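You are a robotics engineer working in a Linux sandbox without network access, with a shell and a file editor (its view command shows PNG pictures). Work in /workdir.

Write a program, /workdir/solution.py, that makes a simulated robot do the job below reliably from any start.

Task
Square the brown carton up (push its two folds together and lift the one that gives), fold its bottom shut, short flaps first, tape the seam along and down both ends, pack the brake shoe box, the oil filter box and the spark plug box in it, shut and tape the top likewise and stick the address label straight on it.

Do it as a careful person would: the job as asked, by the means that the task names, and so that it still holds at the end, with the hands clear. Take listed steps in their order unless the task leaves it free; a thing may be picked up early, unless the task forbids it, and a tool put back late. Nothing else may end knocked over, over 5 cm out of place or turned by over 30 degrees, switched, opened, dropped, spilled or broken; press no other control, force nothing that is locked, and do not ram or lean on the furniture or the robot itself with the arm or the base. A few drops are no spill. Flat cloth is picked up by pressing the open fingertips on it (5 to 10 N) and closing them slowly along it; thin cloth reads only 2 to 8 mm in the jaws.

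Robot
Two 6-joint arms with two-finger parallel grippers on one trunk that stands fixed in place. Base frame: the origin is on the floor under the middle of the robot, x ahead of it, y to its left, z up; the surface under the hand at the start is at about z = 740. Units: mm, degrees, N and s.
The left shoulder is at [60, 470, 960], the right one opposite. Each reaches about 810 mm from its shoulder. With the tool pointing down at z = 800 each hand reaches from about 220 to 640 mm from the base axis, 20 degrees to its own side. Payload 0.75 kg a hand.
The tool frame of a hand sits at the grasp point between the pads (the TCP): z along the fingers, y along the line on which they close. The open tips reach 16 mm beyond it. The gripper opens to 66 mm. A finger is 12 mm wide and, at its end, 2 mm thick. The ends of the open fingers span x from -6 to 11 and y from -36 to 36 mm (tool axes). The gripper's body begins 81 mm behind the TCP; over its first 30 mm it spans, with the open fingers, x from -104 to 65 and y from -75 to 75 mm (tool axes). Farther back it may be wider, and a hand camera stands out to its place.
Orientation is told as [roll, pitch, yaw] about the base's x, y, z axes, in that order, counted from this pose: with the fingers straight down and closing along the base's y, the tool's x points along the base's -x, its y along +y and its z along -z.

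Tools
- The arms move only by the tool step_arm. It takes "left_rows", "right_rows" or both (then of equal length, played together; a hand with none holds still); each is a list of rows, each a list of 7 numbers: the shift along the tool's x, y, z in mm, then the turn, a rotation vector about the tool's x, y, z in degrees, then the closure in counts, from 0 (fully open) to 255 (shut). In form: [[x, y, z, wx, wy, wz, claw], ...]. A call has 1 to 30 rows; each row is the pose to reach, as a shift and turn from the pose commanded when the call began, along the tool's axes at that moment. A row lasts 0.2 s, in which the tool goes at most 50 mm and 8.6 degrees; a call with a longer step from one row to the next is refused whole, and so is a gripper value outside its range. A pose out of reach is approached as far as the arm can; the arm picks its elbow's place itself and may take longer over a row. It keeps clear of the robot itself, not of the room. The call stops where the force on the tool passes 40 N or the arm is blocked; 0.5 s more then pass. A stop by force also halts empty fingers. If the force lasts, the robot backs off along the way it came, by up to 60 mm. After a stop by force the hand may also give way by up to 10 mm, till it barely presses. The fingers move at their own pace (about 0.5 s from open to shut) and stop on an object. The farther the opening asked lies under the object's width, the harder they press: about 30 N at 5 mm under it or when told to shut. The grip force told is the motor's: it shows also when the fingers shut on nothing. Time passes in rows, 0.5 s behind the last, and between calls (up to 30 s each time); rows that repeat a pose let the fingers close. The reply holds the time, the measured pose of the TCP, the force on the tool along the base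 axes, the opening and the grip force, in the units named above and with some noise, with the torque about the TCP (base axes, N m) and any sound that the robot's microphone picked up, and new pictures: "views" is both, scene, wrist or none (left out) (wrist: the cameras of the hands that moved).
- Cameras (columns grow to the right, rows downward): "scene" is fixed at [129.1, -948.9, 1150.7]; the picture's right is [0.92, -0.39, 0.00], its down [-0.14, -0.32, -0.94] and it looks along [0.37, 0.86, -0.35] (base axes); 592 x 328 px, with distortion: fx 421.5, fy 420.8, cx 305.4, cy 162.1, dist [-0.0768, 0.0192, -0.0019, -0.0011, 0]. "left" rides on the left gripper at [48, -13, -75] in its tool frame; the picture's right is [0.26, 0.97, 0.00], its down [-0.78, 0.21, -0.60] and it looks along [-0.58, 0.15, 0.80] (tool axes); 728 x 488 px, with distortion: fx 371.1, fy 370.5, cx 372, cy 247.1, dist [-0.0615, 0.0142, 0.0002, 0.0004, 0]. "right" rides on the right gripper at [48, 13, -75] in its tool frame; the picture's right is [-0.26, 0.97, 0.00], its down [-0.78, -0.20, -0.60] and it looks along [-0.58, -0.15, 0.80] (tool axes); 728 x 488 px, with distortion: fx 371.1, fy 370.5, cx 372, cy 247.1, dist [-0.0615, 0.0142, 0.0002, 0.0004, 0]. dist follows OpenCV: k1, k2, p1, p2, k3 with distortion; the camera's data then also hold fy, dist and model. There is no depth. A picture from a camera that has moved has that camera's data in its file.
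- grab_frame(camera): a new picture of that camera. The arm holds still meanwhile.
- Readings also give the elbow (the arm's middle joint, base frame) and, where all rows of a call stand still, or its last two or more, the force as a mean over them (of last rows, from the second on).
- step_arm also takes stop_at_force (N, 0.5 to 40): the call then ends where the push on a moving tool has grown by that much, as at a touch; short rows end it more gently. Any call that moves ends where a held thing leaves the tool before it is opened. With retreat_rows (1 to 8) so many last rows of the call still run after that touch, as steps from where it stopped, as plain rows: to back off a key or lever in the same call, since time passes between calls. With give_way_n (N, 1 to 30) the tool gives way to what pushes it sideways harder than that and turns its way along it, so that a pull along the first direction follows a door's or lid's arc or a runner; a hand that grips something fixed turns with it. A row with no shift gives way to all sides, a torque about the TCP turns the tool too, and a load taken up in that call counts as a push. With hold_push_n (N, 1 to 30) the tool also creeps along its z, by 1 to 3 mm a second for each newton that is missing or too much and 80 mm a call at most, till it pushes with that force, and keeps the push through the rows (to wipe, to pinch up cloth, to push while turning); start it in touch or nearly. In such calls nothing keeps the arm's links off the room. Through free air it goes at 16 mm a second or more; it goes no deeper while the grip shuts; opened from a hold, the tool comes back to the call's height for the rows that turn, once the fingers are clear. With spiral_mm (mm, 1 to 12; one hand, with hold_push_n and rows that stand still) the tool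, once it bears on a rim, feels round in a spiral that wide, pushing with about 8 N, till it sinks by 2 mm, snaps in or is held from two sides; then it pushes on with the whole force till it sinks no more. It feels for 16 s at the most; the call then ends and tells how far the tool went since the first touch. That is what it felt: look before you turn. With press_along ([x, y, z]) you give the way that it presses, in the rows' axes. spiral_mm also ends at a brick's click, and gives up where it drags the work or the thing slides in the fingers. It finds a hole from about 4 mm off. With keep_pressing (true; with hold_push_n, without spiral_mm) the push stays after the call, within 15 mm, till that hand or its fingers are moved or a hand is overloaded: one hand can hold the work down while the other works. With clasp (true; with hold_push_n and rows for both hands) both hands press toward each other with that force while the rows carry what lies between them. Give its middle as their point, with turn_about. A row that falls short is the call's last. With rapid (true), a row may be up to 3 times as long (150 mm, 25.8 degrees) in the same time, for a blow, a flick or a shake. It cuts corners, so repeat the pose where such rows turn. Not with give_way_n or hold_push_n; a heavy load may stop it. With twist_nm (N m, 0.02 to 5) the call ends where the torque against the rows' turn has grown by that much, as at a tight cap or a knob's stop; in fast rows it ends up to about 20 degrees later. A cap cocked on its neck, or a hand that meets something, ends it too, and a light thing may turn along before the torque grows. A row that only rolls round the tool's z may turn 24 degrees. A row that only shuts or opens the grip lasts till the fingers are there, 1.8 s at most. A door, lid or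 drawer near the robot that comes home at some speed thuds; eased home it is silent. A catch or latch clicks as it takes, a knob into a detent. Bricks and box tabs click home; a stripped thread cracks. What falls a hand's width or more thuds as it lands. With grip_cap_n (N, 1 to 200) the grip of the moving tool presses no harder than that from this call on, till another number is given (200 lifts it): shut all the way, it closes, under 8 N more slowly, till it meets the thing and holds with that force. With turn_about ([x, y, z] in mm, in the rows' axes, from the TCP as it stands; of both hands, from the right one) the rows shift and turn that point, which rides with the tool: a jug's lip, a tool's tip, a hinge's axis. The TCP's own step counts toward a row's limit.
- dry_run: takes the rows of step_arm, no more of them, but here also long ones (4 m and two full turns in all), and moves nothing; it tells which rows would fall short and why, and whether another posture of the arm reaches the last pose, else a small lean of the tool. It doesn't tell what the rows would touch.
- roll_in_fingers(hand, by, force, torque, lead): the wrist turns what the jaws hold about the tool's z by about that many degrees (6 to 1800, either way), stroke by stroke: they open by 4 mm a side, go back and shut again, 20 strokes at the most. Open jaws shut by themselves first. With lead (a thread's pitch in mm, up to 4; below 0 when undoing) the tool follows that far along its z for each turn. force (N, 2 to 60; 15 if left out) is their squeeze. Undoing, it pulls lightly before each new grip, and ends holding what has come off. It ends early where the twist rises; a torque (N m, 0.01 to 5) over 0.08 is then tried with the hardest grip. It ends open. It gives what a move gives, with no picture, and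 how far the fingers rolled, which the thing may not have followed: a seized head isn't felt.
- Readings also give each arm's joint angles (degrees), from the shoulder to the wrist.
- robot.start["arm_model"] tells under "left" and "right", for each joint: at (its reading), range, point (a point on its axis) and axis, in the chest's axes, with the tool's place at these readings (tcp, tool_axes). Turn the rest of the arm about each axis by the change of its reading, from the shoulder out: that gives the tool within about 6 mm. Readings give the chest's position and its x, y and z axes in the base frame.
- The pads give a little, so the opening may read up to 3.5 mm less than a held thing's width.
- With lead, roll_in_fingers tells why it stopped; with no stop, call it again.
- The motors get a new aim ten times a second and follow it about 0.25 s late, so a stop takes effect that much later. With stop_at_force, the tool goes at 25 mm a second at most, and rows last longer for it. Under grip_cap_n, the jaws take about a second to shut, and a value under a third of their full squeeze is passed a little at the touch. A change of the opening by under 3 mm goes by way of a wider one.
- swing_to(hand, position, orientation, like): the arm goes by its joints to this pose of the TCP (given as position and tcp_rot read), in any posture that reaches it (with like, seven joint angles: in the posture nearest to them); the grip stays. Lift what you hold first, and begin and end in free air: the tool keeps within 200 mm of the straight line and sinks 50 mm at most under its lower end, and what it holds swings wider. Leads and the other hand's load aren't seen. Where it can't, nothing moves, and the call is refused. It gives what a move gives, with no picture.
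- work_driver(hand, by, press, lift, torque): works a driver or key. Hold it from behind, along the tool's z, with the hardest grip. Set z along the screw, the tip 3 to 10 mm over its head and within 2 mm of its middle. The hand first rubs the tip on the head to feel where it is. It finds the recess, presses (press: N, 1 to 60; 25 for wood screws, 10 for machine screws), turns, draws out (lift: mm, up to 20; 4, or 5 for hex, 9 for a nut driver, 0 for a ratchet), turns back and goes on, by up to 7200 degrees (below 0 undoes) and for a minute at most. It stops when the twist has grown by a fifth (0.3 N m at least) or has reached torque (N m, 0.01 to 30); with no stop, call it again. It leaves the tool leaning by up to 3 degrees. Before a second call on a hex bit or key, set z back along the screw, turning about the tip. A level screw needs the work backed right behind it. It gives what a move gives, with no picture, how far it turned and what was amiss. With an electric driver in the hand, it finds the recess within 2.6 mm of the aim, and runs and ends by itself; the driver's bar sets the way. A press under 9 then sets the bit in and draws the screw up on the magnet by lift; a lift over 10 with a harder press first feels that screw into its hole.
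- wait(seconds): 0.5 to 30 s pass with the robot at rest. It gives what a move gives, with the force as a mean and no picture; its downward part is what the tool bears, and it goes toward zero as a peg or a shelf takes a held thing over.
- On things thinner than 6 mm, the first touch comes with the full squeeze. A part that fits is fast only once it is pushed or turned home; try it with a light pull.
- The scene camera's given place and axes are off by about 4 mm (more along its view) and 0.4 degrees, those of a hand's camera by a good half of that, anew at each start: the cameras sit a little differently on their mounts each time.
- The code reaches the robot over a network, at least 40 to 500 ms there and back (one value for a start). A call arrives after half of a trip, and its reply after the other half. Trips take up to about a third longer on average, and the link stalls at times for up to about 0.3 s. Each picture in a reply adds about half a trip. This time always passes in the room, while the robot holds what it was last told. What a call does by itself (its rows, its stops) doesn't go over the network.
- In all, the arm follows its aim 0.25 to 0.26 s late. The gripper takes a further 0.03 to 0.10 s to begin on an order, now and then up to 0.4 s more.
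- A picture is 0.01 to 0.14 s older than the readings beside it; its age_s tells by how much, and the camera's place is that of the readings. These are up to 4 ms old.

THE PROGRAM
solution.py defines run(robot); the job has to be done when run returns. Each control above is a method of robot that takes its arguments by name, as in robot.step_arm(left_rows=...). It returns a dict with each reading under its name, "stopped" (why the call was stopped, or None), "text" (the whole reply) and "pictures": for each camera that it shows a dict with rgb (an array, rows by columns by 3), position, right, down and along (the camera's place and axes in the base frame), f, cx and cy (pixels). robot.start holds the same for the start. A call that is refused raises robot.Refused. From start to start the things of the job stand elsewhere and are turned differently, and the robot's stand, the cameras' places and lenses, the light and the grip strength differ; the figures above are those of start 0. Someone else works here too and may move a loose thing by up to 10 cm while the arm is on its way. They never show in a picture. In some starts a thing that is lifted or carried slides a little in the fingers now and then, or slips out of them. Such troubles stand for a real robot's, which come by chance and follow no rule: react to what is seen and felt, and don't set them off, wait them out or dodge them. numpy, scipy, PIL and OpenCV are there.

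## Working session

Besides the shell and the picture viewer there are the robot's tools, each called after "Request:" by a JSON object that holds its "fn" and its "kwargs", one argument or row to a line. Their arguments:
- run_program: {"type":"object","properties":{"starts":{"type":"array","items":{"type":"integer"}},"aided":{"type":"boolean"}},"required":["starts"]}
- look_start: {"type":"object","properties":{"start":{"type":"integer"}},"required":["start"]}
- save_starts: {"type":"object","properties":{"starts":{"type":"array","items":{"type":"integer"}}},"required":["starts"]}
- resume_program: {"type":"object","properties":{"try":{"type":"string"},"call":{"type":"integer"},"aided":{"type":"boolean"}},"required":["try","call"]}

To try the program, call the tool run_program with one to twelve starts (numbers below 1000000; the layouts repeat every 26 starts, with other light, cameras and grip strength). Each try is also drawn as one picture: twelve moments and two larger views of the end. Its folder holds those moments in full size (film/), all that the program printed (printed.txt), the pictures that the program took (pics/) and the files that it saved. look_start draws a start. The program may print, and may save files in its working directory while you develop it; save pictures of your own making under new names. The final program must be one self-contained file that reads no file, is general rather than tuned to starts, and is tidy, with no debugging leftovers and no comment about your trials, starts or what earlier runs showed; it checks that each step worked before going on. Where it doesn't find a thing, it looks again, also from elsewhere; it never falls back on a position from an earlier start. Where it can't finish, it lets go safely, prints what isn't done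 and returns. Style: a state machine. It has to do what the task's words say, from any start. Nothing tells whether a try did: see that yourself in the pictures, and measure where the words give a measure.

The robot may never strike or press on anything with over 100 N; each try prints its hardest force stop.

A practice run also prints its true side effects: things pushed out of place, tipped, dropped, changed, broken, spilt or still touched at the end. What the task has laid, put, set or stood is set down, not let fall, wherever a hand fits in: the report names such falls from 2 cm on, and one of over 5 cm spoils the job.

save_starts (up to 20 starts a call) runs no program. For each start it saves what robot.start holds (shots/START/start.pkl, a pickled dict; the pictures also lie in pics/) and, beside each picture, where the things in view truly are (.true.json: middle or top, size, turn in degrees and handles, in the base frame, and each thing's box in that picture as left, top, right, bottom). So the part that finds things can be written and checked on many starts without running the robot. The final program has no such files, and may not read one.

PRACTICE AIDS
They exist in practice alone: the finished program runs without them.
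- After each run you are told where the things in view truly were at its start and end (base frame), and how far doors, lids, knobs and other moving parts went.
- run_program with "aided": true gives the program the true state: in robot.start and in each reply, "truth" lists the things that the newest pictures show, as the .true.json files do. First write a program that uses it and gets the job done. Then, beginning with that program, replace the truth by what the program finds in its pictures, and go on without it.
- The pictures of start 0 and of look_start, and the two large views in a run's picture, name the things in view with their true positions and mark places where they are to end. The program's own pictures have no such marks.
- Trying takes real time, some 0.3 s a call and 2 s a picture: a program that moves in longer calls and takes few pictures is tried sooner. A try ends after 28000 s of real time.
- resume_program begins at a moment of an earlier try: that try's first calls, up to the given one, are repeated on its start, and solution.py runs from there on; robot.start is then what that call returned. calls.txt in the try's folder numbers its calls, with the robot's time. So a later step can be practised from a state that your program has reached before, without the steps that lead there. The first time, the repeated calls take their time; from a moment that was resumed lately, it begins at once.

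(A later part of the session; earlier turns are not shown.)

```bash
cd /workdir; ls -ld --time-style=full-iso runs/05[45]*/out.txt | cut -c30-; for d in runs/05[45]*; do echo $d; grep -vE "sight|== (survey|make_room)" $d/out.txt | cut -c1-170; done
```

```text
 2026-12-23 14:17:51.742801643 +0000 runs/054_start0/out.txt
 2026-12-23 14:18:30.438801643 +0000 runs/054_start11/out.txt
 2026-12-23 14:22:41.718801643 +0000 runs/054_start7/out.txt
 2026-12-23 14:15:26.274801643 +0000 runs/054_start9/out.txt
 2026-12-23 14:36:23.154801643 +0000 runs/055_start10/out.txt
 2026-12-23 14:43:29.510801643 +0000 runs/055_start12/out.txt
 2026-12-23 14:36:59.402801643 +0000 runs/055_start5/out.txt
 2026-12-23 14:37:29.346801643 +0000 runs/055_start6/out.txt
runs/054_start0
   (471,-299,-75) front[ 0.1  2.8 -0.5] back[ 1.1  3.1 -0.3] bb 0/0 rb 0/ tape [ 444. -644.][3.4 1.6 0.3] label[554.  17.][-1.   3.6  0.6] brake[405.  74.][-2.8  2.3  0.4
#80 t183 cpu53 == square
  #91 fit_carton r0.0 0.94 n437 moved [13.2  0.8] 1 (363,-269,-74) back[-0.   1.7 -0.3] front[-1.5  0.8 -0.5] bb 0/0 rb 0/-0 shear 2/2 lb 0/0 fb 0/0
  #103 fit_carton r0.0 0.86 n400 moved [9.3 1. ] -1 (359,-269,-94) back[-0.5  2.2 -0.3] front[-2.   1.8 -0.5] lb 0/0 rb 0/-0 bb 0/0 shear 2/2 fb 0/0
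  #110 span 373.7
  #111 span 371.6
  #113 TROUBLE the carton has not opened square:2069
  #123 fit_carton r0.0 0.88 n402 moved [8.1 8.5] -0 (367,-261,-94) back[ 0.4  2.7 -0.3] lb 0/-0 rb 0/0 shear 2/2 bb 0/0 fb 0/0
#123 t280 cpu67 == square
  #129 span 367.3
  #130 span 364.7
  #132 TROUBLE the carton has not opened square:2069
  #142 fit_carton r0.0 0.91 n411 moved [ 6.1 12.9] -1 (373,-248,-94) back[ 0.6  3.6 -0.3] lb 0/-0 shear 2/2 rb 0/0 fb 0/0 bb 0/0
#142 t315 cpu70 == square
  #148 span 374.5
  #149 span 360.7
  #157 fit_carton r0.0 0.02 n10 moved [-2.6  2.5] 9 (377,-163,-86) back[ 54.6  81.3 124.3] lb -0/0 shear 87/10 bb 0/0 rb 0/0 fb 0/0
  #157 fit_carton r150 0.43 n224 moved [-26.1  65.2] -7 (348,-173,-101) back[ 10.3   2.7 -20.3] lb 0/0 shear 2/10 bb 0/0 rb 0/0 fb 0/0
  #157 fit_carton r150 0.20 n97 moved [-47.1 -44.3] -9 (333,-210,-103) back[  9.4  37.1 124.6] lb 1/0 shear 89/10 bb 0/0 rb -3/0 fb 1/0
  #157 fit_carton r150 0.22 n105 moved [-46.1 -32.1] -7 (329,-260,-101) back[ -7.3 -76.9  49.7] lb 2/0 shear 27/10 bb 4/0 rb 3/0 fb 5/0
  #157 fit_carton r150 0.25 n144 moved [-51.4 -43.3] -8 (326,-244,-103) back[ -5.  -29.1 108.8] lb -6/0 shear 62/10 bb 1/0 rb 1/0 fb 1/0
  #157 fit_carton r150 0.05 n26 moved [-50.5 -87.8] 20 (329,-254,-74) back[-66.3 -30.1  95.8] bt 0/0 rt 0/-0 shear 87/10 lt 0/0 ft 0/1
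  #157 fit_carton r150 0.07 n38 moved [-57.3 -70.3] -40 (323,-236,-134) back[ 57.4 -38.2  95.8] lb 0/0 shear 93/10 bb 0/0 rb 0/0 fb 0/0
  #157 fit_carton r150 0.13 n59 moved [-51.  -71.3] -9 (329,-237,-103) back[-12.  -63.1  82.7] lb 0/0 shear 89/10 bb 2/0 rb -0/0 fb 0/0
  #157 fit_carton r150 0.13 n59 moved [-51.  -71.3] -9 (329,-237,-103) back[23.8 86.6 86.3] lb -0/0 shear 89/10 bb 0/0 rb 0/0 fb 2/0
  #157 fit_carton r150 0.20 n100 moved [-46.5 -41.9] -9 (333,-208,-103) back[ 10.1  39.9 -29.5] bt 1/0 rt -3/-0 shear 89/10 lt 0/0 ft 0/1
  #162 fit_carton r0.0 0.03 n22 moved [-12.1 -21.4] 10 (368,-187,-85) back[ 44.9  59.6 125. ] front[  8.6 -80.3   0. ] lb 1/0 shear 88/10 bb -3/0 rb 0/0 fb -0/0
  #162 fit_carton r150 0.52 n298 moved [-25.4  68.9] -8 (349,-169,-102) back[ 10.2   6.6 -20.3] front[ 5.5  9.2 -0.5] lb 0/0 shear 2/10 bb 0/0 rb 0/0 fb 0/0
  #162 fit_carton r150 0.17 n106 moved [-45.5 -49.2] -10 (334,-215,-104) back[ 10.1  28.5 124.1] front[ -23.2 -104.8   -0.5] lb 0/0 shear 86/10 bb 4/0 rb -3/0 fb 0/0
  #162 fit_carton r150 0.44 n264 moved [-40.9  23.4] -10 (334,-205,-104) back[ -6.8 -25.7  18. ] front[ -7.1 -29.7   2.9] lb 5/0 shear 16/10 bb 8/0 rb 0/0 fb 5/0
  #162 fit_carton r150 0.27 n156 moved [-51.7 -45.8] -7 (325,-246,-102) back[ -3.4 -25.  121. ] front[ -27.8 -114.     6.9] lb 1/0 shear 68/10 bb 10/0 rb 1/0 fb 1/0
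  #162 fit_carton r150 0.08 n45 moved [-65.6 -56.4] 8 (314,-222,-86) back[-85.6  23.4  95.8] front[  32.2 -114.1  124.8] bt 2/0 rt 0/-0 shear 91/10 lt 0/0
  #162 fit_carton r150 0.08 n46 moved [-65.1 -57.9] 8 (315,-224,-86) back[68.8 26.4 95.8] front[-121.2 -120.2  124.8] lb 0/0 shear 87/10 bb -1/0 rb 0/0 fb 2/0
  #162 fit_carton r150 0.16 n95 moved [-51.7 -77.1] -9 (328,-243,-103) back[-12.2 -69.   82.6] front[-13.5 -63.  113.2] lb 0/0 shear 89/10 bb -1/0 rb 1/0 fb 0/0
  #162 fit_carton r150 0.16 n95 moved [-51.7 -77.1] -9 (328,-243,-103) back[22.5 81.  84.2] front[ -48.2 -213.   111.6] lb 1/0 shear 89/10 bb 0/0 rb 0/0 fb -1/0
  #162 fit_carton r150 0.19 n109 moved [-16.6  71.1] -7 (363,-95,-102) back[ 38.8 147.2 -27.2] front[  5.7  17.1 155.2] bt -2/0 rt 0/-0 shear 85/10 lt 5/0
  #162 TROUBLE the carton has not stayed square square:2075>need:1685
  #172 fit_carton r0.0 0.33 n162 moved [-2.2 -1. ] -0 (347,-170,-102) back[  7.4   5.7 -20.3] front[ 3.8  8.1 -0.5] lb 0/0 bb 0/0 rb 0/0 shear 2/10 fb 0/0
  #172 fit_carton r150 0.33 n162 moved [-2.2 -1. ] -0 (347,-170,-102) back[  7.4   5.7 -20.3] front[ 3.8  8.1 -0.5] lb 0/0 bb 0/0 rb 0/0 shear 2/10 fb 0/0
  #172 fit_carton r150 0.22 n100 moved [ -31.3 -115.8] -1 (333,-214,-103) back[  8.4  29.7 124.3] front[ -25.1 -104.    -0.3] lb 6/0 bb 4/0 rb -2/0 shear 86/10 fb 1/0
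  #172 fit_carton r150 0.15 n78 moved [ -22.4 -108.9] 6 (329,-268,-96) back[ -1.5 -83.6  54.8] front[-23.4 -98.9   4.1] lb 6/0 bb 0/0 rb 6/0 shear 30/10 fb -3/0
  #172 fit_carton r150 0.29 n145 moved [ -32.3 -124.4] -1 (324,-257,-103) back[ -8.7 -52.7  95.4] front[ -24.7 -107.     1.9] lb -3/0 bb -1/0 rb 2/0 shear 52/10 fb 1/0
  #177 fit_carton r0.0 0.33 n187 moved [-4.6  2.7] -2 (344,-166,-104) back[  3.4   9.8 -20.3] front[ 3.  11.4 -0.5] rb 0/0 bb 0/0 lb 0/0 shear 2/10 fb 0/0
  #177 fit_carton r150 0.35 n201 moved [-5.5  2.8] -2 (343,-166,-104) back[  2.3   9.9 -20.3] front[ 2.4 11.4 -0.5] rb 0/0 bb 0/0 lb 0/0 shear 2/10 fb 0/0
  #177 fit_carton r150 0.21 n123 moved [ -34.2 -114.9] 0 (330,-213,-102) back[  6.6  35.3 127.1] front[ -29.2 -107.8    2.1] rb -15/0 bb 0/0 lb 0/0 shear 90/10 fb 5/0
  #177 fit_carton r150 0.50 n278 moved [-7.5 -1.9] -2 (343,-161,-104) back[ 3.3 17.9 16.8] front[ 1.6 13.6 -0.5] rb 2/0 bb 4/0 lb 3/0 shear 16/10 fb 2/0
  #177 fit_carton r150 0.16 n98 moved [ -33.8 -113.6] -1 (323,-246,-103) back[-10.3 -39.6  96.5] front[-26.1 -98.7  -0.5] rb 8/0 bb 1/0 lb 6/0 shear 54/10 fb 7/0
#177 t403 cpu100 == square
  #177 TROUBLE the arms find no way to do it square:2058>approach:1763>begin:1727>need:1685
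  #187 fit_carton r0.0 0.89 n437 moved [ -2.6 -13.2] -0 (341,-174,-104) back[0.1 2.7 0.2] front[-0.4  2.4  1. ] bb -0/0 lb -0/0 rb -2/0 shear 9/10 fb 5/0
#187 t421 cpu101 == square
  #199 fit_carton r0.0 0.45 n220 moved [-18.5  30.6] -8 (331,-239,-101) back[ 6.7  2.1 19.2] lb -0/0 shear 9/2 fb 5/0 rb -2/0 bb -0/0
  #199 fit_carton r150 0.82 n394 moved [-21.7  33.4] -10 (328,-238,-103) back[ 0.9  3.6 -1.3] lb 0/0 shear 2/2 fb 0/0 rb 0/0 bb 0/0
  #211 fit_carton r0.0 0.89 n406 moved [-2.4  0.3] 2 (348,-270,-91) back[ 0.9  2.4 -0.3] lb 0/0 shear 2/2 rb 0/0 bb 0/0 fb 0/0
  #217 span 363.4
  #218 span 339.0
  #226 fit_carton r0.0 0.10 n50 moved [-12.4 -17.6] -5 (337,-205,-97) back[  5.5  56.8 143.7] rb -0/0 bb 2/0 lb 3/0 shear 86/5 fb -5/0
  #226 fit_carton r150 0.72 n360 moved [-7.7 69.8] -5 (340,-190,-96) back[ 0.8  2.3 -7.3] rb 0/0 bb 0/0 lb 0/0 shear 2/5 fb 0/0
  #226 TROUBLE the carton has not stayed square square:2075>need:1685
  #236 fit_carton r0.0 0.62 n297 moved [-0.8 -0.7] -0 (339,-191,-96) back[-0.1  1.6 -7.3] rb 0/0 bb 0/0 lb 0/0 shear 2/5 fb 0/0
  #236 fit_carton r150 0.62 n297 moved [-0.8 -0.7] -0 (339,-191,-96) back[-0.1  1.6 -7.3] rb 0/0 bb 0/0 lb 0/0 shear 2/5 fb 0/0
  #236 fit_carton r150 0.15 n69 moved [ -17.5 -143.2] 0 (331,-262,-96) back[ -0.5   3.3 137.4] rb -0/0 bb 0/0 lb -2/0 shear 88/5 fb 1/0
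  #236 fit_carton r150 0.23 n112 moved [ -13.7 -119.2] -0 (328,-300,-96) back[-10.9 -97.7  68.4] rb 6/0 bb 0/0 lb 12/0 shear 29/5 fb -0/0
  #236 fit_carton r150 0.24 n114 moved [ -18.3 -158.1] 0 (326,-311,-96) back[ -8.9 -80.2 122.4] rb 0/0 bb -2/0 lb -1/0 shear 61/5 fb 1/0
#236 t524 cpu114 END
runs/054_start11
   (444,-100,-90) back[ 3.8  0.4 -0.3] front[ 3.9  0.3 -0.5] bb 0/0 shear tape [ 468. -426.][3.7 0.4 0.4] label[575. 221.][ 4.   0.7 -0. ] brake[378. 225.][ 3.   0.4 -0.3
#68 t186 cpu53 == square
  #80 fit_carton r0.0 0.90 n380 moved [10.3  0.2] -0 (400,-110,-93) back[ 5.2 -0.7 -0.3] front[ 5.5 -1.  -0.5] lb 0/0 bb 0/0 shear 2/2 fb 0/0
  #86 span 375.9
  #87 span 373.7
  #89 TROUBLE the carton has not opened square:2069
  #99 fit_carton r0.0 0.86 n383 moved [5.  6.8] 0 (405,-103,-93) back[ 4.4  0.1 -0.3] front[ 6.3 -0.2 -0.5] lb 0/0 shear 2/2 fb 0/0 bb 0/0
#99 t254 cpu62 == square
  #105 span 375.8
  #106 span 362.1
  #114 fit_carton r0.0 0.25 n104 moved [ 4.5 12.9] -1 (414,-8,-94) back[ 13.1 129.3 137.5] bb 0/0 lb 6/-0 shear 90/5 fb 2/-0
  #114 fit_carton r150 0.70 n386 moved [ 4.7 29.6] -0 (411,-64,-93) back[ 5.4 -0.7 -7.3] bb 0/0 lb 0/-0 shear 2/5 fb 0/-0
  #114 TROUBLE the carton has not stayed square square:2075>need:1685
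  #124 fit_carton r0.0 0.67 n291 moved [-2.5  0.4] -0 (408,-63,-94) back[ 2.3 -0.3 -7.3] bb 0/0 lb 0/-0 shear 2/5 fb 0/-0 rb 0/-0
#124 t319 cpu68 == square
  #136 fit_carton r0.0 0.87 n331 moved [10.8  1. ] -1 (401,-109,-94) back[ 4.9  0.2 -0.3] rb 0/-0 lb 0/-0 bb 0/0 shear 2/2 fb 0/0
  #142 span 375.7
  #143 span 361.8
  #151 fit_carton r0.0 0.23 n88 moved [16.4 25.5] 1 (423,-2,-93) back[  8.6 127.1 123.5] bb 1/0 lb 9/-0 shear 91/10 fb 2/0 rb -1/0
  #151 fit_carton r150 0.64 n349 moved [17.5 45.8] 1 (419,-54,-92) back[  2.   -0.5 -21.3] bb 0/0 lb 0/-0 shear 2/10 fb 0/0 rb 0/0
  #151 fit_carton r150 0.22 n88 moved [16.7 29.6] 2 (423,2,-92) back[  8.8 127.1 123.4] bb -1/0 lb 5/-0 shear 88/10 fb 2/0 rb 4/0
  #151 fit_carton r150 0.99 n548 moved [18.6 35. ] 2 (421,-54,-91) back[ 4.8 -0.3  2.1] bb 1/0 lb -0/-0 shear 10/10 fb -2/0 rb 3/0
  #151 TROUBLE the carton has not stayed square square:2075>need:1685
  #161 fit_carton r0.0 0.97 n428 moved [-1.4 -0.5] -0 (419,-55,-92) back[ 3.2 -0.8  0.9] rb 4/0 bb 1/0 lb -0/-0 shear 10/10 fb -1/0
#161 t412 cpu79 == square
  #173 fit_carton r0.0 0.46 n200 moved [20.6 50.7] -3 (411,-59,-96) back[-7.5  4.3 20.9] lb -0/-0 fb -1/0 rb 4/0 shear 10/3 bb 1/0
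  #173 fit_carton r150 0.74 n319 moved [30.2 50. ] -0 (420,-61,-93) back[ 5.6  1.1 -1.3] lb 0/-0 fb 0/0 rb 0/0 shear 2/3 bb 0/0
  #185 fit_carton r0.0 0.88 n363 moved [ 6.4 -0.4] -0 (396,-110,-93) back[ 5.  -1.2 -0.3] front[ 5.8 -0.5 -0.5] lb 0/-0 bb 0/0 shear 2/2 fb 0/0
  #191 span 376.1
  #192 span 362.0
  #200 fit_carton r0.0 0.32 n139 moved [16.5 11.9] 1 (418,-17,-92) back[  8.5 129.9 132.2] front[ 4.9 -4.1  9.7] bb -2/0 lb 2/-0 shear 85/11 fb -8/0
  #200 fit_carton r150 0.63 n351 moved [16.9 19.5] 1 (414,-81,-92) back[  2.2  -3.2 -22.3] front[ 3.5 -0.4 -0.5] bb 0/0 lb 0/-0 shear 2/11 fb 0/0
  #200 fit_carton r150 0.31 n136 moved [17.6 11.9] 1 (419,-17,-92) back[  9.5 131.  124.9] front[ 6.  -5.3  2.3] bb 2/0 lb 4/-0 shear 86/11 fb -2/0
  #200 fit_carton r150 0.95 n537 moved [18.1 10.2] 2 (416,-81,-91) back[ 4.8 -1.2  2.6] front[ 4.4 -0.9  1.5] bb 2/0 lb 0/-0 shear 11/11 fb -1/0
  #200 TROUBLE the carton has not stayed square square:2075>need:1685
  #210 fit_carton r0.0 0.95 n420 moved [-1.4 -0.4] 0 (414,-81,-91) back[ 3.5 -1.7  1.1] bb 0/0 lb -1/-0 shear 11/11 fb -1/0 rb 4/0
#210 t530 cpu92 == square
  #216 span 379.5
  #217 span 347.6
  #219 TROUBLE the carton has not opened square:2069
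  #229 fit_carton r0.0 0.97 n390 moved [4.2 6.2] 0 (418,-75,-91) back[ 3.7 -0.4  1.1] lb 0/-0 shear 11/11 bb 2/0 rb 4/0 fb -2/0
#229 t570 cpu94 END
runs/054_start7
   (390,-99,-90) back[ 0.1  0.7 -0.3] front[-0.6  0.6 -0.5] bb 0/0 shear  tape [ 415. -426.][1.2 0.3 0.7] label[520. 221.][-1.4  1.   0. ] brake[323. 226.][-2.   0.6  0.5
#61 t154 cpu52 == square
  #73 fit_carton r0.0 0.97 n414 moved [9.7 1.3] -1 (360,-109,-94) back[ 1.3  0.5 -0.3] front[ 1.1  0.  -0.5] lb 0/0 bb 0/0 shear 2/2 fb 0/0
  #85 fit_carton r0.0 0.96 n406 moved [7.8 1.6] -0 (358,-108,-93) back[ 1.3 -0.2 -0.3] front[ 1.2 -0.6 -0.5] lb 0/0 bb 0/0 shear 2/2 fb 0/0
  #97 fit_carton r0.0 0.98 n416 moved [6.4 1.6] -1 (356,-108,-94) back[ 0.8 -0.2 -0.3] front[ 1.  -0.6 -0.5] lb 0/0 bb 0/0 shear 2/2 fb 0/0
  #109 fit_carton r0.0 0.97 n415 moved [5.6 1.8] -0 (356,-108,-93) back[ 1.2  0.  -0.3] front[ 1.1 -0.3 -0.5] lb 0/0 bb 0/0 shear 2/2 fb 0/0
  #115 span 374.9
  #116 span 373.2
  #118 TROUBLE the carton has not opened square:2069
  #128 fit_carton r0.0 0.95 n413 moved [1.7 6.1] -0 (357,-102,-94) back[ 1.8  0.1 -0.3] front[ 1.9  0.7 -0.5] lb 0/0 shear 2/2 fb 0/0 bb 0/0
#128 t303 cpu90 == square
  #140 fit_carton r0.0 0.98 n404 moved [5.8 4.4] -1 (356,-106,-94) back[ 1.8 -0.4 -0.3] front[ 0.8  0.2 -0.5] lb 0/0 shear 2/2 fb 0/0 bb 0/0
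  #152 fit_carton r0.0 0.96 n399 moved [4.9 3.6] -0 (355,-106,-93) back[ 0.9 -0.2 -0.3] front[ 0.9 -0.5 -0.5] lb 0/0 shear 2/2 fb 0/0 bb 0/0
  #158 span 375.1
  #159 span 373.0
  #161 TROUBLE the carton has not opened square:2069
  #171 fit_carton r0.0 0.98 n426 moved [2.6 6.9] -0 (357,-99,-93) back[ 1.2  0.7 -0.3] front[ 1.8  0.3 -0.5] lb 0/0 shear 2/2 fb 0/0 bb 0/0
#171 t392 cpu110 == square
  #183 fit_carton r0.0 0.97 n404 moved [5.4 3.3] -0 (355,-107,-93) back[ 1.1 -0.5 -0.3] front[ 0.6  0.1 -0.5] lb 0/0 shear 2/2 fb 0/0 bb 0/0
  #195 fit_carton r0.0 0.98 n407 moved [4.7 2.4] -0 (355,-108,-93) back[ 1.2 -0.4 -0.3] front[ 1.3 -0.8 -0.5] lb 0/0 shear 2/2 bb 0/0 fb 0/0
  #207 fit_carton r0.0 0.95 n397 moved [4.5 2. ] -0 (355,-108,-93) back[ 1.4 -0.9 -0.3] front[ 1.6 -0.2 -0.5] lb 0/0 shear 2/2 fb 0/0 bb 0/0
  #213 span 369.3
  #214 span 366.2
  #216 TROUBLE the carton has not opened square:2069
  #226 fit_carton r0.0 0.97 n422 moved [ 6.  11.7] 0 (360,-96,-93) back[ 1.4  0.9 -0.3] front[ 1.5  0.6 -0.5] lb 0/0 shear 2/2 fb 0/0 bb 0/0
#226 t500 cpu128 == square
  #238 fit_carton r0.0 0.97 n398 moved [7.  4.5] -0 (357,-105,-93) back[ 1.  -0.3 -0.3] front[ 1.1 -0.6 -0.5] lb 0/0 shear 2/2 fb 0/0 bb 0/0
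  #250 fit_carton r0.0 0.97 n402 moved [4.4 2. ] -0 (354,-108,-93) back[ 1.2 -0.8 -0.3] front[ 0.6 -0.2 -0.5] lb 0/0 shear 2/2 fb 0/0 bb 0/0
  #256 span 371.8
  #257 span 365.9
  #258 STOP stopped in row 15 (right hand): the force on the tool passed its limit at 48 N (the readings are from after th in <lambda>:2450>square:2071>move:663>call2:240
  #258 TROUBLE stopped in row 15 (right hand): the force on the tool passed its limit at 48 N (the readings are from after the stop); the commanded pose is now the measur
  #270 fit_carton r0.0 0.92 n462 moved [22.5 36.3] 1 (377,-72,-93) back[-0.5  0.4 -0.3] lb 0/0 fb 0/-0 shear 2/2 bb 0/0 rb 0/-0
#270 t589 cpu142 == square
  #282 fit_carton r0.0 0.98 n417 moved [ 9.5 -0.6] -0 (360,-111,-93) back[ 1.1 -0.4 -0.3] front[ 1.   0.2 -0.5] lb 0/0 rb 0/-0 bb 0/0 shear 2/2 fb 0/0
  #294 fit_carton r0.0 0.95 n403 moved [8.1 0.7] -1 (358,-109,-94) back[ 1.4 -0.1 -0.3] front[ 1.8  0.5 -0.5] lb 0/0 bb 0/0 shear 2/2 fb 0/0
  #306 fit_carton r0.0 0.97 n413 moved [ 6.9 -0.3] -1 (357,-110,-94) back[ 1.1 -0.1 -0.3] front[ 0.8 -0.5 -0.5] lb 0/0 bb 0/0 shear 2/2 fb 0/0
  #318 fit_carton r0.0 0.97 n413 moved [6.6 0.1] -1 (357,-110,-94) back[ 0.5  0.3 -0.3] front[ 0.6 -0.1 -0.5] lb 0/0 bb 0/0 shear 2/2 fb 0/0
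< truncated lines 158-211 >
...-0.3] bb 0/0 rb 0/0 lb 0/0 shear 2/2 fb 0/0
  #63 fit_carton r150 0.13 n38 moved [  18.  -105.1] -22 (285,-226,-106) back[ -0.3  40.8 144.3] bb 0/0 rb 0/0 lb -2/0 shear 93/2 fb 0/0
  #63 fit_carton r150 0.67 n189 moved [-0.9 -7.1] -0 (272,-190,-85) back[-8.  -0.2 34.3] bb 0/0 rb 0/0 lb 1/0 shear 14/2 fb 0/0
#63 t154 cpu40 == square
  #75 fit_carton r0.0 0.14 n51 moved [-31.8   4.4] 4 (318,-166,-95) back[25.4 25.3 44.8] shear 18/2 bb -3/0 lb 1/0 fb -2/0
  #75 fit_carton r150 0.82 n252 moved [-67.9 -17.7] 14 (282,-190,-85) back[ 1.6 -2.4 -0.3] shear 2/2 bb 0/0 lb 0/0 fb 0/0
  #87 fit_carton r0.0 0.98 n385 moved [-9.4 -1.1] 2 (341,-171,-97) back[ 1.1 -3.6 -0.3] front[ 2.1 -3.6 -0.5] lb 0/0 bb 0/0 shear 2/2 fb 0/0
  #93 span 376.1
  #94 span 371.9
  #96 TROUBLE the carton has not opened square:2069
  #106 fit_carton r0.0 0.95 n354 moved [5.3 8.1] -1 (346,-163,-97) back[ 1.4 -2.3 -0.3] lb 0/0 shear 2/2 fb 0/0 bb 0/0
#106 t240 cpu51 == square
  #118 fit_carton r0.0 0.94 n365 moved [3.7 0.3] -1 (354,-170,-100) back[ 0.7 -3.5 -0.3] lb 0/0 bb 0/0 shear 2/2 fb 0/0
  #130 fit_carton r0.0 0.96 n364 moved [ 4.2 -0. ] -1 (354,-170,-100) back[ 0.5 -2.9 -0.3] lb 0/0 bb 0/0 shear 2/2 fb 0/0
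  #142 fit_carton r0.0 0.95 n365 moved [ 4.3 -0.6] -1 (354,-171,-100) back[ 1.3 -3.4 -0.3] lb 0/0 bb 0/0 shear 2/2 fb 0/0
  #154 fit_carton r0.0 0.95 n364 moved [ 4.1 -0.4] -1 (354,-170,-100) back[ 1.1 -3.2 -0.3] lb 0/0 bb 0/0 shear 2/2 fb 0/0
  #160 span 375.4
  #161 span 361.6
  #169 fit_carton r0.0 0.28 n103 moved [-11.6   1.5] -13 (357,-88,-113) back[36.5 83.5 79.5] front[-17.2 -48.8 -26.5] lb -2/1 bb 2/-1 rb -2/2 fb 15/-0 shear 90/18
  #169 fit_carton r150 0.36 n141 moved [-1.1 58.5] -14 (355,-102,-114) back[  4.2   1.1 -65.3] front[ 11.    5.1 -26.5] lb 0/1 bb 0/-1 rb 0/2 fb 0/-0 shear 2/18
  #169 fit_carton r150 0.30 n111 moved [-12.8  -4.2] -15 (355,-94,-115) back[35.5 78.3 79.5] front[-18.6 -55.  -26.5] lb -12/1 bb 2/-1 rb -1/2 fb 5/-0 shear 90/18
  #169 fit_carton r150 0.57 n217 moved [-5.7 49.5] -15 (352,-102,-115) back[ 3.9 10.6 16.7] front[  5.7  -2.8 -10.5] lb -9/1 bb -3/-1 rb -4/2 fb 2/-0 shear 28/18
  #169 fit_carton r150 0.33 n120 moved [ 3.1 50.9] -15 (365,-73,-115) back[28.3 62.4 59. ] front[  8.3   2.4 -23.6] lb -5/1 bb -9/-1 rb -1/2 fb -2/-0 shear 58/18
  #169 fit_carton r150 0.19 n90 moved [-32.    2.9] 3 (336,-87,-97) back[-59.5  99.   50.8] front[ 38.  -61.6  98.8] bt -2/0 shear 93/18 lt 4/-1 ft 4/2
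  #169 fit_carton r150 0.14 n77 moved [29.5 75.4] 31 (398,-14,-69) back[150.2 183.8  50.8] front[-48.8  -1.3  98.8] lb 0/1 bb -2/-1 rb -5/2 fb 2/-0 shear 89/18
  #169 fit_carton r150 0.20 n88 moved [-14.7   6.5] -18 (354,-83,-118) back[-2.8 21.  37.5] front[16.  23.7 88.9] lb -0/1 bb 4/-1 rb 6/2 fb -5/-0 shear 89/18
  #169 fit_carton r150 0.20 n87 moved [-14.5   4.9] -17 (354,-85,-117) back[ 69.  155.6  42.3] front[ -55.5 -114.2   85.5] lb 4/1 bb -8/-1 rb 0/2 fb -2/-0 shear 88/18
  #169 fit_carton r150 0.27 n115 moved [-14.  -7.] -15 (354,-97,-115) back[ 32.4  71.3 -74.5] front[-17.9 -53.7 127.2] bt 5/0 shear 87/18 lt -13/-1 ft 1/2
  #169 TROUBLE the carton has not stayed square square:2075>need:1685
  #179 fit_carton r0.0 0.67 n257 moved [ 0.3 -6.1] -1 (352,-108,-116) back[1.2 0.6 2.1] front[ 9.1 -5.  -3.6] lb -23/1 bb -23/-1 fb -1/-0 rb 1/2 shear 19/18
#179 t397 cpu84 == square
  #179 TROUBLE the arms find no way to do it square:2058>approach:1763>begin:1727>need:1685
  #189 fit_carton r0.0 0.73 n277 moved [-1.1 -1.1] -0 (351,-109,-116) back[-1.4 -0.6 -1. ] front[ 8.5 -6.  -4.6] lb -26/1 fb -1/-0 bb -26/-1 rb 9/2 shear 18/18
#189 t409 cpu85 == square
  #189 TROUBLE the arms find no way to do it square:2058>approach:1763>begin:1727>need:1685
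  #199 fit_carton r0.0 0.71 n270 moved [0.3 0.2] -0 (351,-109,-116) back[-1.3 -0.3 -1.2] front[ 7.9 -5.9 -5. ] lb -25/1 fb 2/-0 bb -27/-1 rb 10/2 shear 19/18
#199 t420 cpu86 END
runs/055_start12
   (388,-85,-57) front[-0.8  2.7 -0.5] back[-1.1  2.4 -0.3] rb 0/-0 bb 0/ tape [ 364. -440.][-1.7  0.5  0.2] label[472. 184.][1.1 2.  0.3] brake[285. 286.][ 0.7  2.2 -0.7
#48 t129 cpu34 == square
  #60 fit_carton r0.0 0.94 n391 moved [13.8 -2.5] 5 (344,-132,-82) back[-0.9  3.3 -0.3] bb 0/0 rb 0/0 shear 2/2 lb 0/0 fb 0/0
  #66 span 374.7
  #67 span 372.4
  #69 TROUBLE the carton has not opened square:2069
  #79 fit_carton r0.0 0.94 n434 moved [-0.9  7. ] 0 (343,-125,-82) back[-1.3  3.4 -0.3] front[-0.9  2.7 -0.5] shear 2/2 lb 0/0 rb 0/0 bb 0/0 fb 0/0
#79 t218 cpu66 == square
  #85 span 374.6
  #86 span 372.1
  #88 TROUBLE the carton has not opened square:2069
  #98 fit_carton r0.0 0.92 n434 moved [0.4 7. ] 0 (343,-118,-81) back[-1.5  3.5 -0.3] front[-0.8  3.7 -0.5] shear 2/2 lb 0/0 rb 0/-0 bb 0/0 fb 0/0
#98 t265 cpu82 == square
  #104 span 372.7
  #105 span 366.4
  #106 STOP stopped in row 15 (right hand): the arm was blocked (hand on something outside); the commanded pose is now the in <lambda>:2450>square:2071>move:663>call2:240
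  #106 TROUBLE stopped in row 15 (right hand): the arm was blocked (hand on something outside); the commanded pose is now the measured one square:2071>play:667>move:663>s
  #118 fit_carton r0.0 0.91 n465 moved [11.6 31.4] 0 (355,-87,-81) back[-2.5  1.9 -0.3] front[-2.6  2.1 -0.5] shear 2/2 lb 0/0 rb 0/-0 fb 0/-0 bb 0/0
#118 t317 cpu97 == square
  #130 fit_carton r0.0 0.93 n416 moved [8.7 2.9] -0 (339,-127,-87) back[-0.7  3.1 -0.3] rb 0/0 lb 0/0 bb 0/0 shear 2/2 fb 0/0
  #142 fit_carton r0.0 0.93 n413 moved [7.6 2. ] -1 (338,-128,-88) back[-0.7  2.1 -0.3] rb 0/0 bb 0/0 lb 0/0 shear 2/2 fb 0/0
  #154 fit_carton r0.0 0.94 n437 moved [7.4 1.1] -2 (337,-129,-89) back[-1.1  2.1 -0.3] front[-1.2  2.  -0.5] rb 0/0 lb 0/0 bb 0/0 shear 2/2 fb 0/0
  #166 fit_carton r0.0 0.94 n434 moved [6.6 0.7] -2 (337,-129,-89) back[-1.4  2.8 -0.3] rb 0/0 bb 0/0 lb 0/0 shear 2/2 fb 0/0
  #166 TROUBLE the arms find no way to do it square:2058>approach:1763>begin:1727>need:1685
  #176 fit_carton r0.0 0.90 n419 moved [0.1 0.2] -0 (337,-129,-89) back[-1.4  3.  -0.3] rb 0/0 lb 0/0 bb 0/0 shear 2/2 fb 0/0
#176 t491 cpu178 == square
  #188 fit_carton r0.0 0.93 n431 moved [6.3 0.5] -2 (336,-129,-89) back[-1.   2.6 -0.3] front[-1.3  2.4 -0.5] rb 0/0 lb 0/0 bb 0/0 shear 2/2 fb 0/0
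  #200 fit_carton r0.0 0.92 n412 moved [4.9 0.5] -1 (335,-129,-88) back[-0.4  2.6 -0.3] rb 0/0 bb 0/0 lb 0/0 shear 2/2 fb 0/0
  #212 fit_carton r0.0 0.94 n431 moved [4.7 0.1] -1 (335,-130,-88) back[-1.1  2.2 -0.3] rb 0/0 bb 0/0 lb 0/0 shear 2/2 fb 0/0
  #224 fit_carton r0.0 0.93 n427 moved [4.5 0.6] -1 (334,-129,-88) back[-1.4  2.7 -0.3] rb 0/0 bb 0/0 lb 0/0 shear 2/2 fb 0/0
  #230 span 370.1
  #231 span 366.4
  #233 TROUBLE the carton has not opened square:2069
  #243 fit_carton r0.0 0.93 n440 moved [ 3.4 10.8] -0 (338,-119,-89) back[-1.6  2.4 -0.3] front[-0.7  2.3 -0.5] lb 0/0 shear 2/2 fb 0/0 rb 0/-0 bb 0/0
#243 t681 cpu256 END
runs/055_start5
   (392,-175,-74) back[-1.2 -0.1 -0.3] front[-0.5 -0.  -0.5] bb 0/0 shear tape [ 468. -484.][-1.6 -0.3  0.2] label[507. 188.][ 0.4 -0.5 -0.7] brake[261. 173.][-0.3  0.7 -
#62 t159 cpu35 == square
  #74 fit_carton r0.0 0.93 n371 moved [12.9 -2.6] 1 (363,-193,-92) back[ 0.4 -0.5 -0.3] front[ 2.3 -0.6 -0.5] rb 0/-0 lb 0/0 bb 0/0 shear 2/2 fb 0/0
  #80 span 374.1
  #81 span 372.0
  #83 TROUBLE the carton has not opened square:2069
  #93 fit_carton r0.0 0.95 n349 moved [3.  7.3] 0 (366,-185,-92) back[ 0.5  0.8 -0.3] lb 0/0 shear 2/2 fb 0/0 bb 0/0
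#93 t224 cpu41 == square
  #99 span 374.6
  #100 span 372.7
  #102 TROUBLE the carton has not opened square:2069
  #112 fit_carton r0.0 0.93 n341 moved [3.6 7.4] 0 (370,-178,-92) back[ 0.4  1.2 -0.3] lb 0/0 shear 2/2 fb 0/0 bb 0/0
#112 t259 cpu43 == square
  #118 span 375.0
  #119 span 372.7
  #121 TROUBLE the carton has not opened square:2069
  #131 fit_carton r0.0 0.96 n357 moved [2.7 7.2] 1 (372,-171,-91) back[ 0.8  0.4 -0.3] lb 0/0 shear 2/2 fb 0/0 bb 0/0
#131 t296 cpu46 == square
  #143 fit_carton r0.0 0.88 n332 moved [9.9 1. ] -1 (360,-189,-94) back[ 0.8  0.2 -0.3] bb 0/0 lb 0/0 shear 2/2 fb 0/0
  #149 span 374.3
  #150 span 361.5
  #158 fit_carton r0.0 0.09 n37 moved [-6.1 15.8] -10 (359,-91,-104) back[ 21.   84.3 147.4] lb 6/0 shear 89/4 bb 3/-0 fb -7/0 rb 1/0
  #158 fit_carton r150 0.75 n332 moved [-6.5 78.1] -6 (354,-101,-100) back[ 2.8  1.9 -6.3] lb 0/0 shear 2/4 bb 0/-0 fb 0/0 rb 0/0
  #158 TROUBLE the carton has not stayed square square:2075>need:1685
  #168 fit_carton r0.0 0.59 n239 moved [-0.5 -1. ] -1 (354,-102,-101) back[ 1.6  1.1 -6.3] lb 0/0 rb 0/0 shear 2/4 bb 0/-0 fb 0/0
  #168 fit_carton r150 0.59 n239 moved [-0.5 -1. ] -1 (354,-102,-101) back[ 1.6  1.1 -6.3] lb 0/0 rb 0/0 shear 2/4 bb 0/-0 fb 0/0
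  #168 fit_carton r150 0.18 n66 moved [ -26.7 -134.9] -1 (340,-165,-101) back[  3.2  17.7 138.1] lb -3/0 rb -0/0 shear 94/4 bb 1/-0 fb 9/0
  #168 fit_carton r150 0.40 n151 moved [-4.5 -6.1] -2 (351,-98,-102) back[-1.3  9.7 37.3] lb 3/0 rb -2/0 shear 18/4 bb 3/-0 fb 3/0
  #168 fit_carton r150 0.23 n93 moved [ -26.5 -158.9] -1 (334,-223,-101) back[-10.1 -79.5 122.4] lb 1/0 rb 0/0 shear 63/4 bb -1/-0 fb 1/0
#168 t380 cpu60 == square
  #180 fit_carton r0.0 0.93 n335 moved [7.4 0.8] -0 (357,-189,-93) back[ 0.8  0.  -0.3] lb 0/0 rb 0/0 shear 2/2 bb 0/-0 fb 0/0
  #186 span 375.0
  #187 span 361.6
  #195 fit_carton r0.0 0.05 n20 moved [ 3.5 -8.2] 4 (366,-116,-89) back[ 32.   55.3 138.5] lb 2/0 shear 83/4 bb 9/-0 fb -1/-0
  #195 fit_carton r150 0.74 n286 moved [-8.2 74. ] -6 (350,-106,-99) back[ 4.   0.4 -6.3] lb 0/0 shear 2/4 bb 0/-0 fb 0/-0
  #195 TROUBLE the carton has not stayed square square:2075>need:1685
  #205 fit_carton r0.0 0.73 n275 moved [2.2 0.1] 0 (352,-105,-99) back[ 6.3  0.5 -6.3] lb 0/0 shear 2/4 bb 0/-0 fb 0/-0
#205 t472 cpu69 END
runs/055_start6
   (492,-147,-90) back[ 2.1  2.7 -0.3] front[ 1.7  2.6 -0.5] bb 0/0 lb 0/ tape [ 517. -473.][3.  2.6 0.4] label[623. 173.][1.9 3.  0.1] brake[463. 195.][0.4 2.3 0.5] oil 
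#64 t160 cpu34 == square
  #76 fit_carton r0.0 0.90 n424 moved [12.7  2.4] 0 (443,-168,-93) back[ 3.1  2.5 -0.3] front[ 2.3  3.3 -0.5] lb 0/0 rb 0/0 bb 0/0 shear 2/2 fb 0/0
  #82 span 374.2
  #83 span 371.8
  #85 TROUBLE the carton has not opened square:2069
  #95 fit_carton r0.0 0.93 n438 moved [2.7 7. ] 1 (445,-161,-92) back[ 2.7  2.4 -0.3] front[ 2.   2.3 -0.5] lb 0/0 shear 2/2 bb 0/0 fb 0/0
#95 t220 cpu39 == square
  #101 span 370.4
  #102 span 364.9
  #103 STOP stopped in row 20 (right hand): the arm was blocked (hand on something outside); the commanded pose is now the in <lambda>:2450>square:2071>move:663>call2:240
  #103 TROUBLE stopped in row 20 (right hand): the arm was blocked (hand on something outside); the commanded pose is now the measured one square:2071>play:667>move:663>s
  #115 fit_carton r0.0 0.95 n457 moved [31.2 46.2] 0 (477,-114,-92) back[ 3.1  1.7 -0.3] front[ 2.1  1.5 -0.5] lb 0/0 fb 0/-0 shear 2/2 bb 0/0 rb 0/-0
#115 t257 cpu42 == square
  #127 fit_carton r0.0 0.92 n443 moved [8.  1.8] 0 (438,-168,-93) back[ 2.5  2.  -0.3] front[ 2.6  1.7 -0.5] lb 0/0 rb 0/-0 shear 2/2 bb 0/0 fb 0/0
  #133 span 373.4
  #134 span 371.4
  #136 TROUBLE the carton has not opened square:2069
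  #146 fit_carton r0.0 0.91 n429 moved [4.7 6.7] -0 (443,-161,-93) back[ 2.8  1.7 -0.3] front[ 1.7  1.4 -0.5] lb 0/0 shear 2/2 rb 0/0 fb 0/0 bb 0/0
#146 t314 cpu47 == square
  #152 span 374.0
  #153 span 360.7
  #161 fit_carton r0.0 0.05 n25 moved [1.3 7.2] 1 (448,-72,-92) back[ 34.3  78.  130. ] front[ 13.6 -60.9   7.1] lb -2/0 bb 12/0 shear 87/11 fb -6/0 rb 3/-0
  #161 fit_carton r150 0.41 n209 moved [-5.6 77.1] -2 (438,-75,-95) back[ 16.8   4.5 -22.3] front[ 9.6  7.8 -0.5] lb 0/0 bb 0/0 shear 2/11 fb 0/0 rb 0/-0
  #161 fit_carton r150 0.31 n169 moved [-10.2  85.9] -4 (437,6,-97) back[ 23.9 168.3 121.6] front[ 0.9  6.3 -0.5] lb -1/0 bb 1/0 shear 96/11 fb 2/0 rb -1/-0
  #161 fit_carton r150 0.91 n445 moved [-16.   66.2] -5 (428,-76,-98) back[3.7 5.6 5.2] front[3.  4.9 0.9] lb 0/0 bb 1/0 shear 12/11 fb -1/0 rb -2/-0
  #161 TROUBLE the carton has not stayed square square:2075>need:1685
  #171 fit_carton r0.0 0.91 n443 moved [-1.2 -2.9] -0 (427,-79,-98) back[2.2 2.5 2.6] front[2.1 2.4 1.7] lb -0/0 bb 1/0 rb -2/-0 shear 11/11 fb -2/0
#171 t372 cpu55 == square
  #183 fit_carton r0.0 0.95 n484 moved [-4.3 46.8] -4 (426,-103,-97) back[3.2 3.6 3.2] front[ 2.2  4.  -0.2] lb 0/0 shear 4/3 fb -0/0 rb -0/-0 bb 1/0
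  #195 fit_carton r0.0 0.89 n460 moved [3.5 0.6] 1 (434,-169,-92) back[1.5 5.9 5.2] front[ 1.5  5.4 -0.2] lb 0/0 rb -0/-0 fb -0/0 bb 1/0 shear 4/2
  #201 span 373.4
  #202 span 359.6
  #210 fit_carton r0.0 0.09 n43 moved [-5.4 -5.4] -2 (431,-93,-95) back[ 14.2  66.5 135.9] front[ -3.4 -77.4  -0.1] lb 6/0 bb 0/0 shear 88/6 fb -0/0 rb -0/-0
  #210 fit_carton r150 0.62 n321 moved [-1.7 76.6] -3 (432,-83,-96) back[ 8.   4.  -9.3] front[ 4.4  4.3 -0.5] lb 0/0 bb 0/0 shear 2/6 fb 0/0 rb 0/-0
  #210 fit_carton r150 0.17 n91 moved [13.8 79.3] -12 (451,-8,-104) back[ 34.7 157.7 135.3] front[14.6  0.5 -0.5] lb 6/0 bb 3/0 shear 93/6 fb 6/0 rb 4/-0
  #210 fit_carton r150 0.39 n195 moved [-4.6 71.6] -4 (430,-78,-96) back[ 5.3 12.9 33.4] front[ 2.1  5.4 -0.2] lb 4/0 bb 10/0 shear 19/6 fb 0/0 rb -1/-0
  #210 fit_carton r150 0.16 n79 moved [-6.2 62.4] -6 (429,-60,-99) back[  5.8  60.6 110. ] front[ 0.5 -5.8 -0.5] lb 5/0 bb 0/0 shear 56/6 fb 4/0 rb 1/-0
  #210 fit_carton r150 0.07 n38 moved [ 3.4 68.8] 33 (440,-19,-60) back[-41.5 101.4 106.8] front[ 69.9  36.  124.8] shear 87/6 bt 0/0 lt 0/-0 ft 3/0
  #210 fit_carton r150 0.12 n64 moved [-49.3  84. ] -7 (387,-4,-99) back[ 46.5 146.1 106.8] front[-123.6   21.6  124.8] lb 0/0 bb 0/0 shear 90/6 fb 0/0 rb -6/-0
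  #210 fit_carton r150 0.21 n95 moved [ -1.5 123.9] -3 (435,36,-95) back[ 11.  121.7  93.5] front[  7.7 125.9 116.1] lb 0/0 bb 5/0 shear 88/6 fb -1/0 rb 0/-0
  #210 fit_carton r150 0.21 n95 moved [ -1.5 123.9] -3 (435,36,-95) back[ 25.7 274.9  98.1] front[ -7.  -27.3 111.5] lb 0/0 bb -1/0 shear 88/6 fb 5/0 rb 0/-0
  #210 fit_carton r150 0.18 n95 moved [15.  82.7] -11 (452,-5,-103) back[ 33.  149.6 -18.5] front[ 18.5  15.5 152.7] shear 84/6 bt 5/0 lt 5/-0 ft 4/0
  #210 TROUBLE the carton has not stayed square square:2075>need:1685
  #220 fit_carton r0.0 0.45 n226 moved [-1.6 -0.5] -1 (431,-84,-96) back[ 5.7  3.7 -9.3] front[ 3.5  3.7 -0.5] lb 0/0 rb 0/-0 bb 0/0 shear 2/6 fb 0/0
  #220 fit_carton r150 0.45 n228 moved [-1.3 -0.5] -1 (431,-84,-96) back[ 6.   3.6 -9.3] front[ 3.8  3.6 -0.5] lb 0/0 rb 0/-0 bb 0/0 shear 2/6 fb 0/0
  #220 fit_carton r150 0.24 n115 moved [-3.8  7.2] -1 (435,-4,-96) back[ 18.6 160.6 135.4] front[ 0.1  6.1 -0.5] lb -2/0 rb 2/-0 bb 0/0 shear 92/6 fb 2/0
  #220 fit_carton r150 0.27 n117 moved [  5.3 -14.5] 2 (438,-88,-94) back[17.3 11.3 69.9] front[  7.7 -12.1   2.3] lb -0/0 rb 0/-0 bb 4/0 shear 33/6 fb -2/0
  #220 fit_carton r150 0.16 n79 moved [-4.3 -7. ] -10 (432,-53,-105) back[  4.2  70.9 113.5] front[ 6.8 -2.  -0.1] lb 5/0 rb -1/-0 bb -2/0 shear 58/6 fb 6/0
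#220 t488 cpu83 END
```

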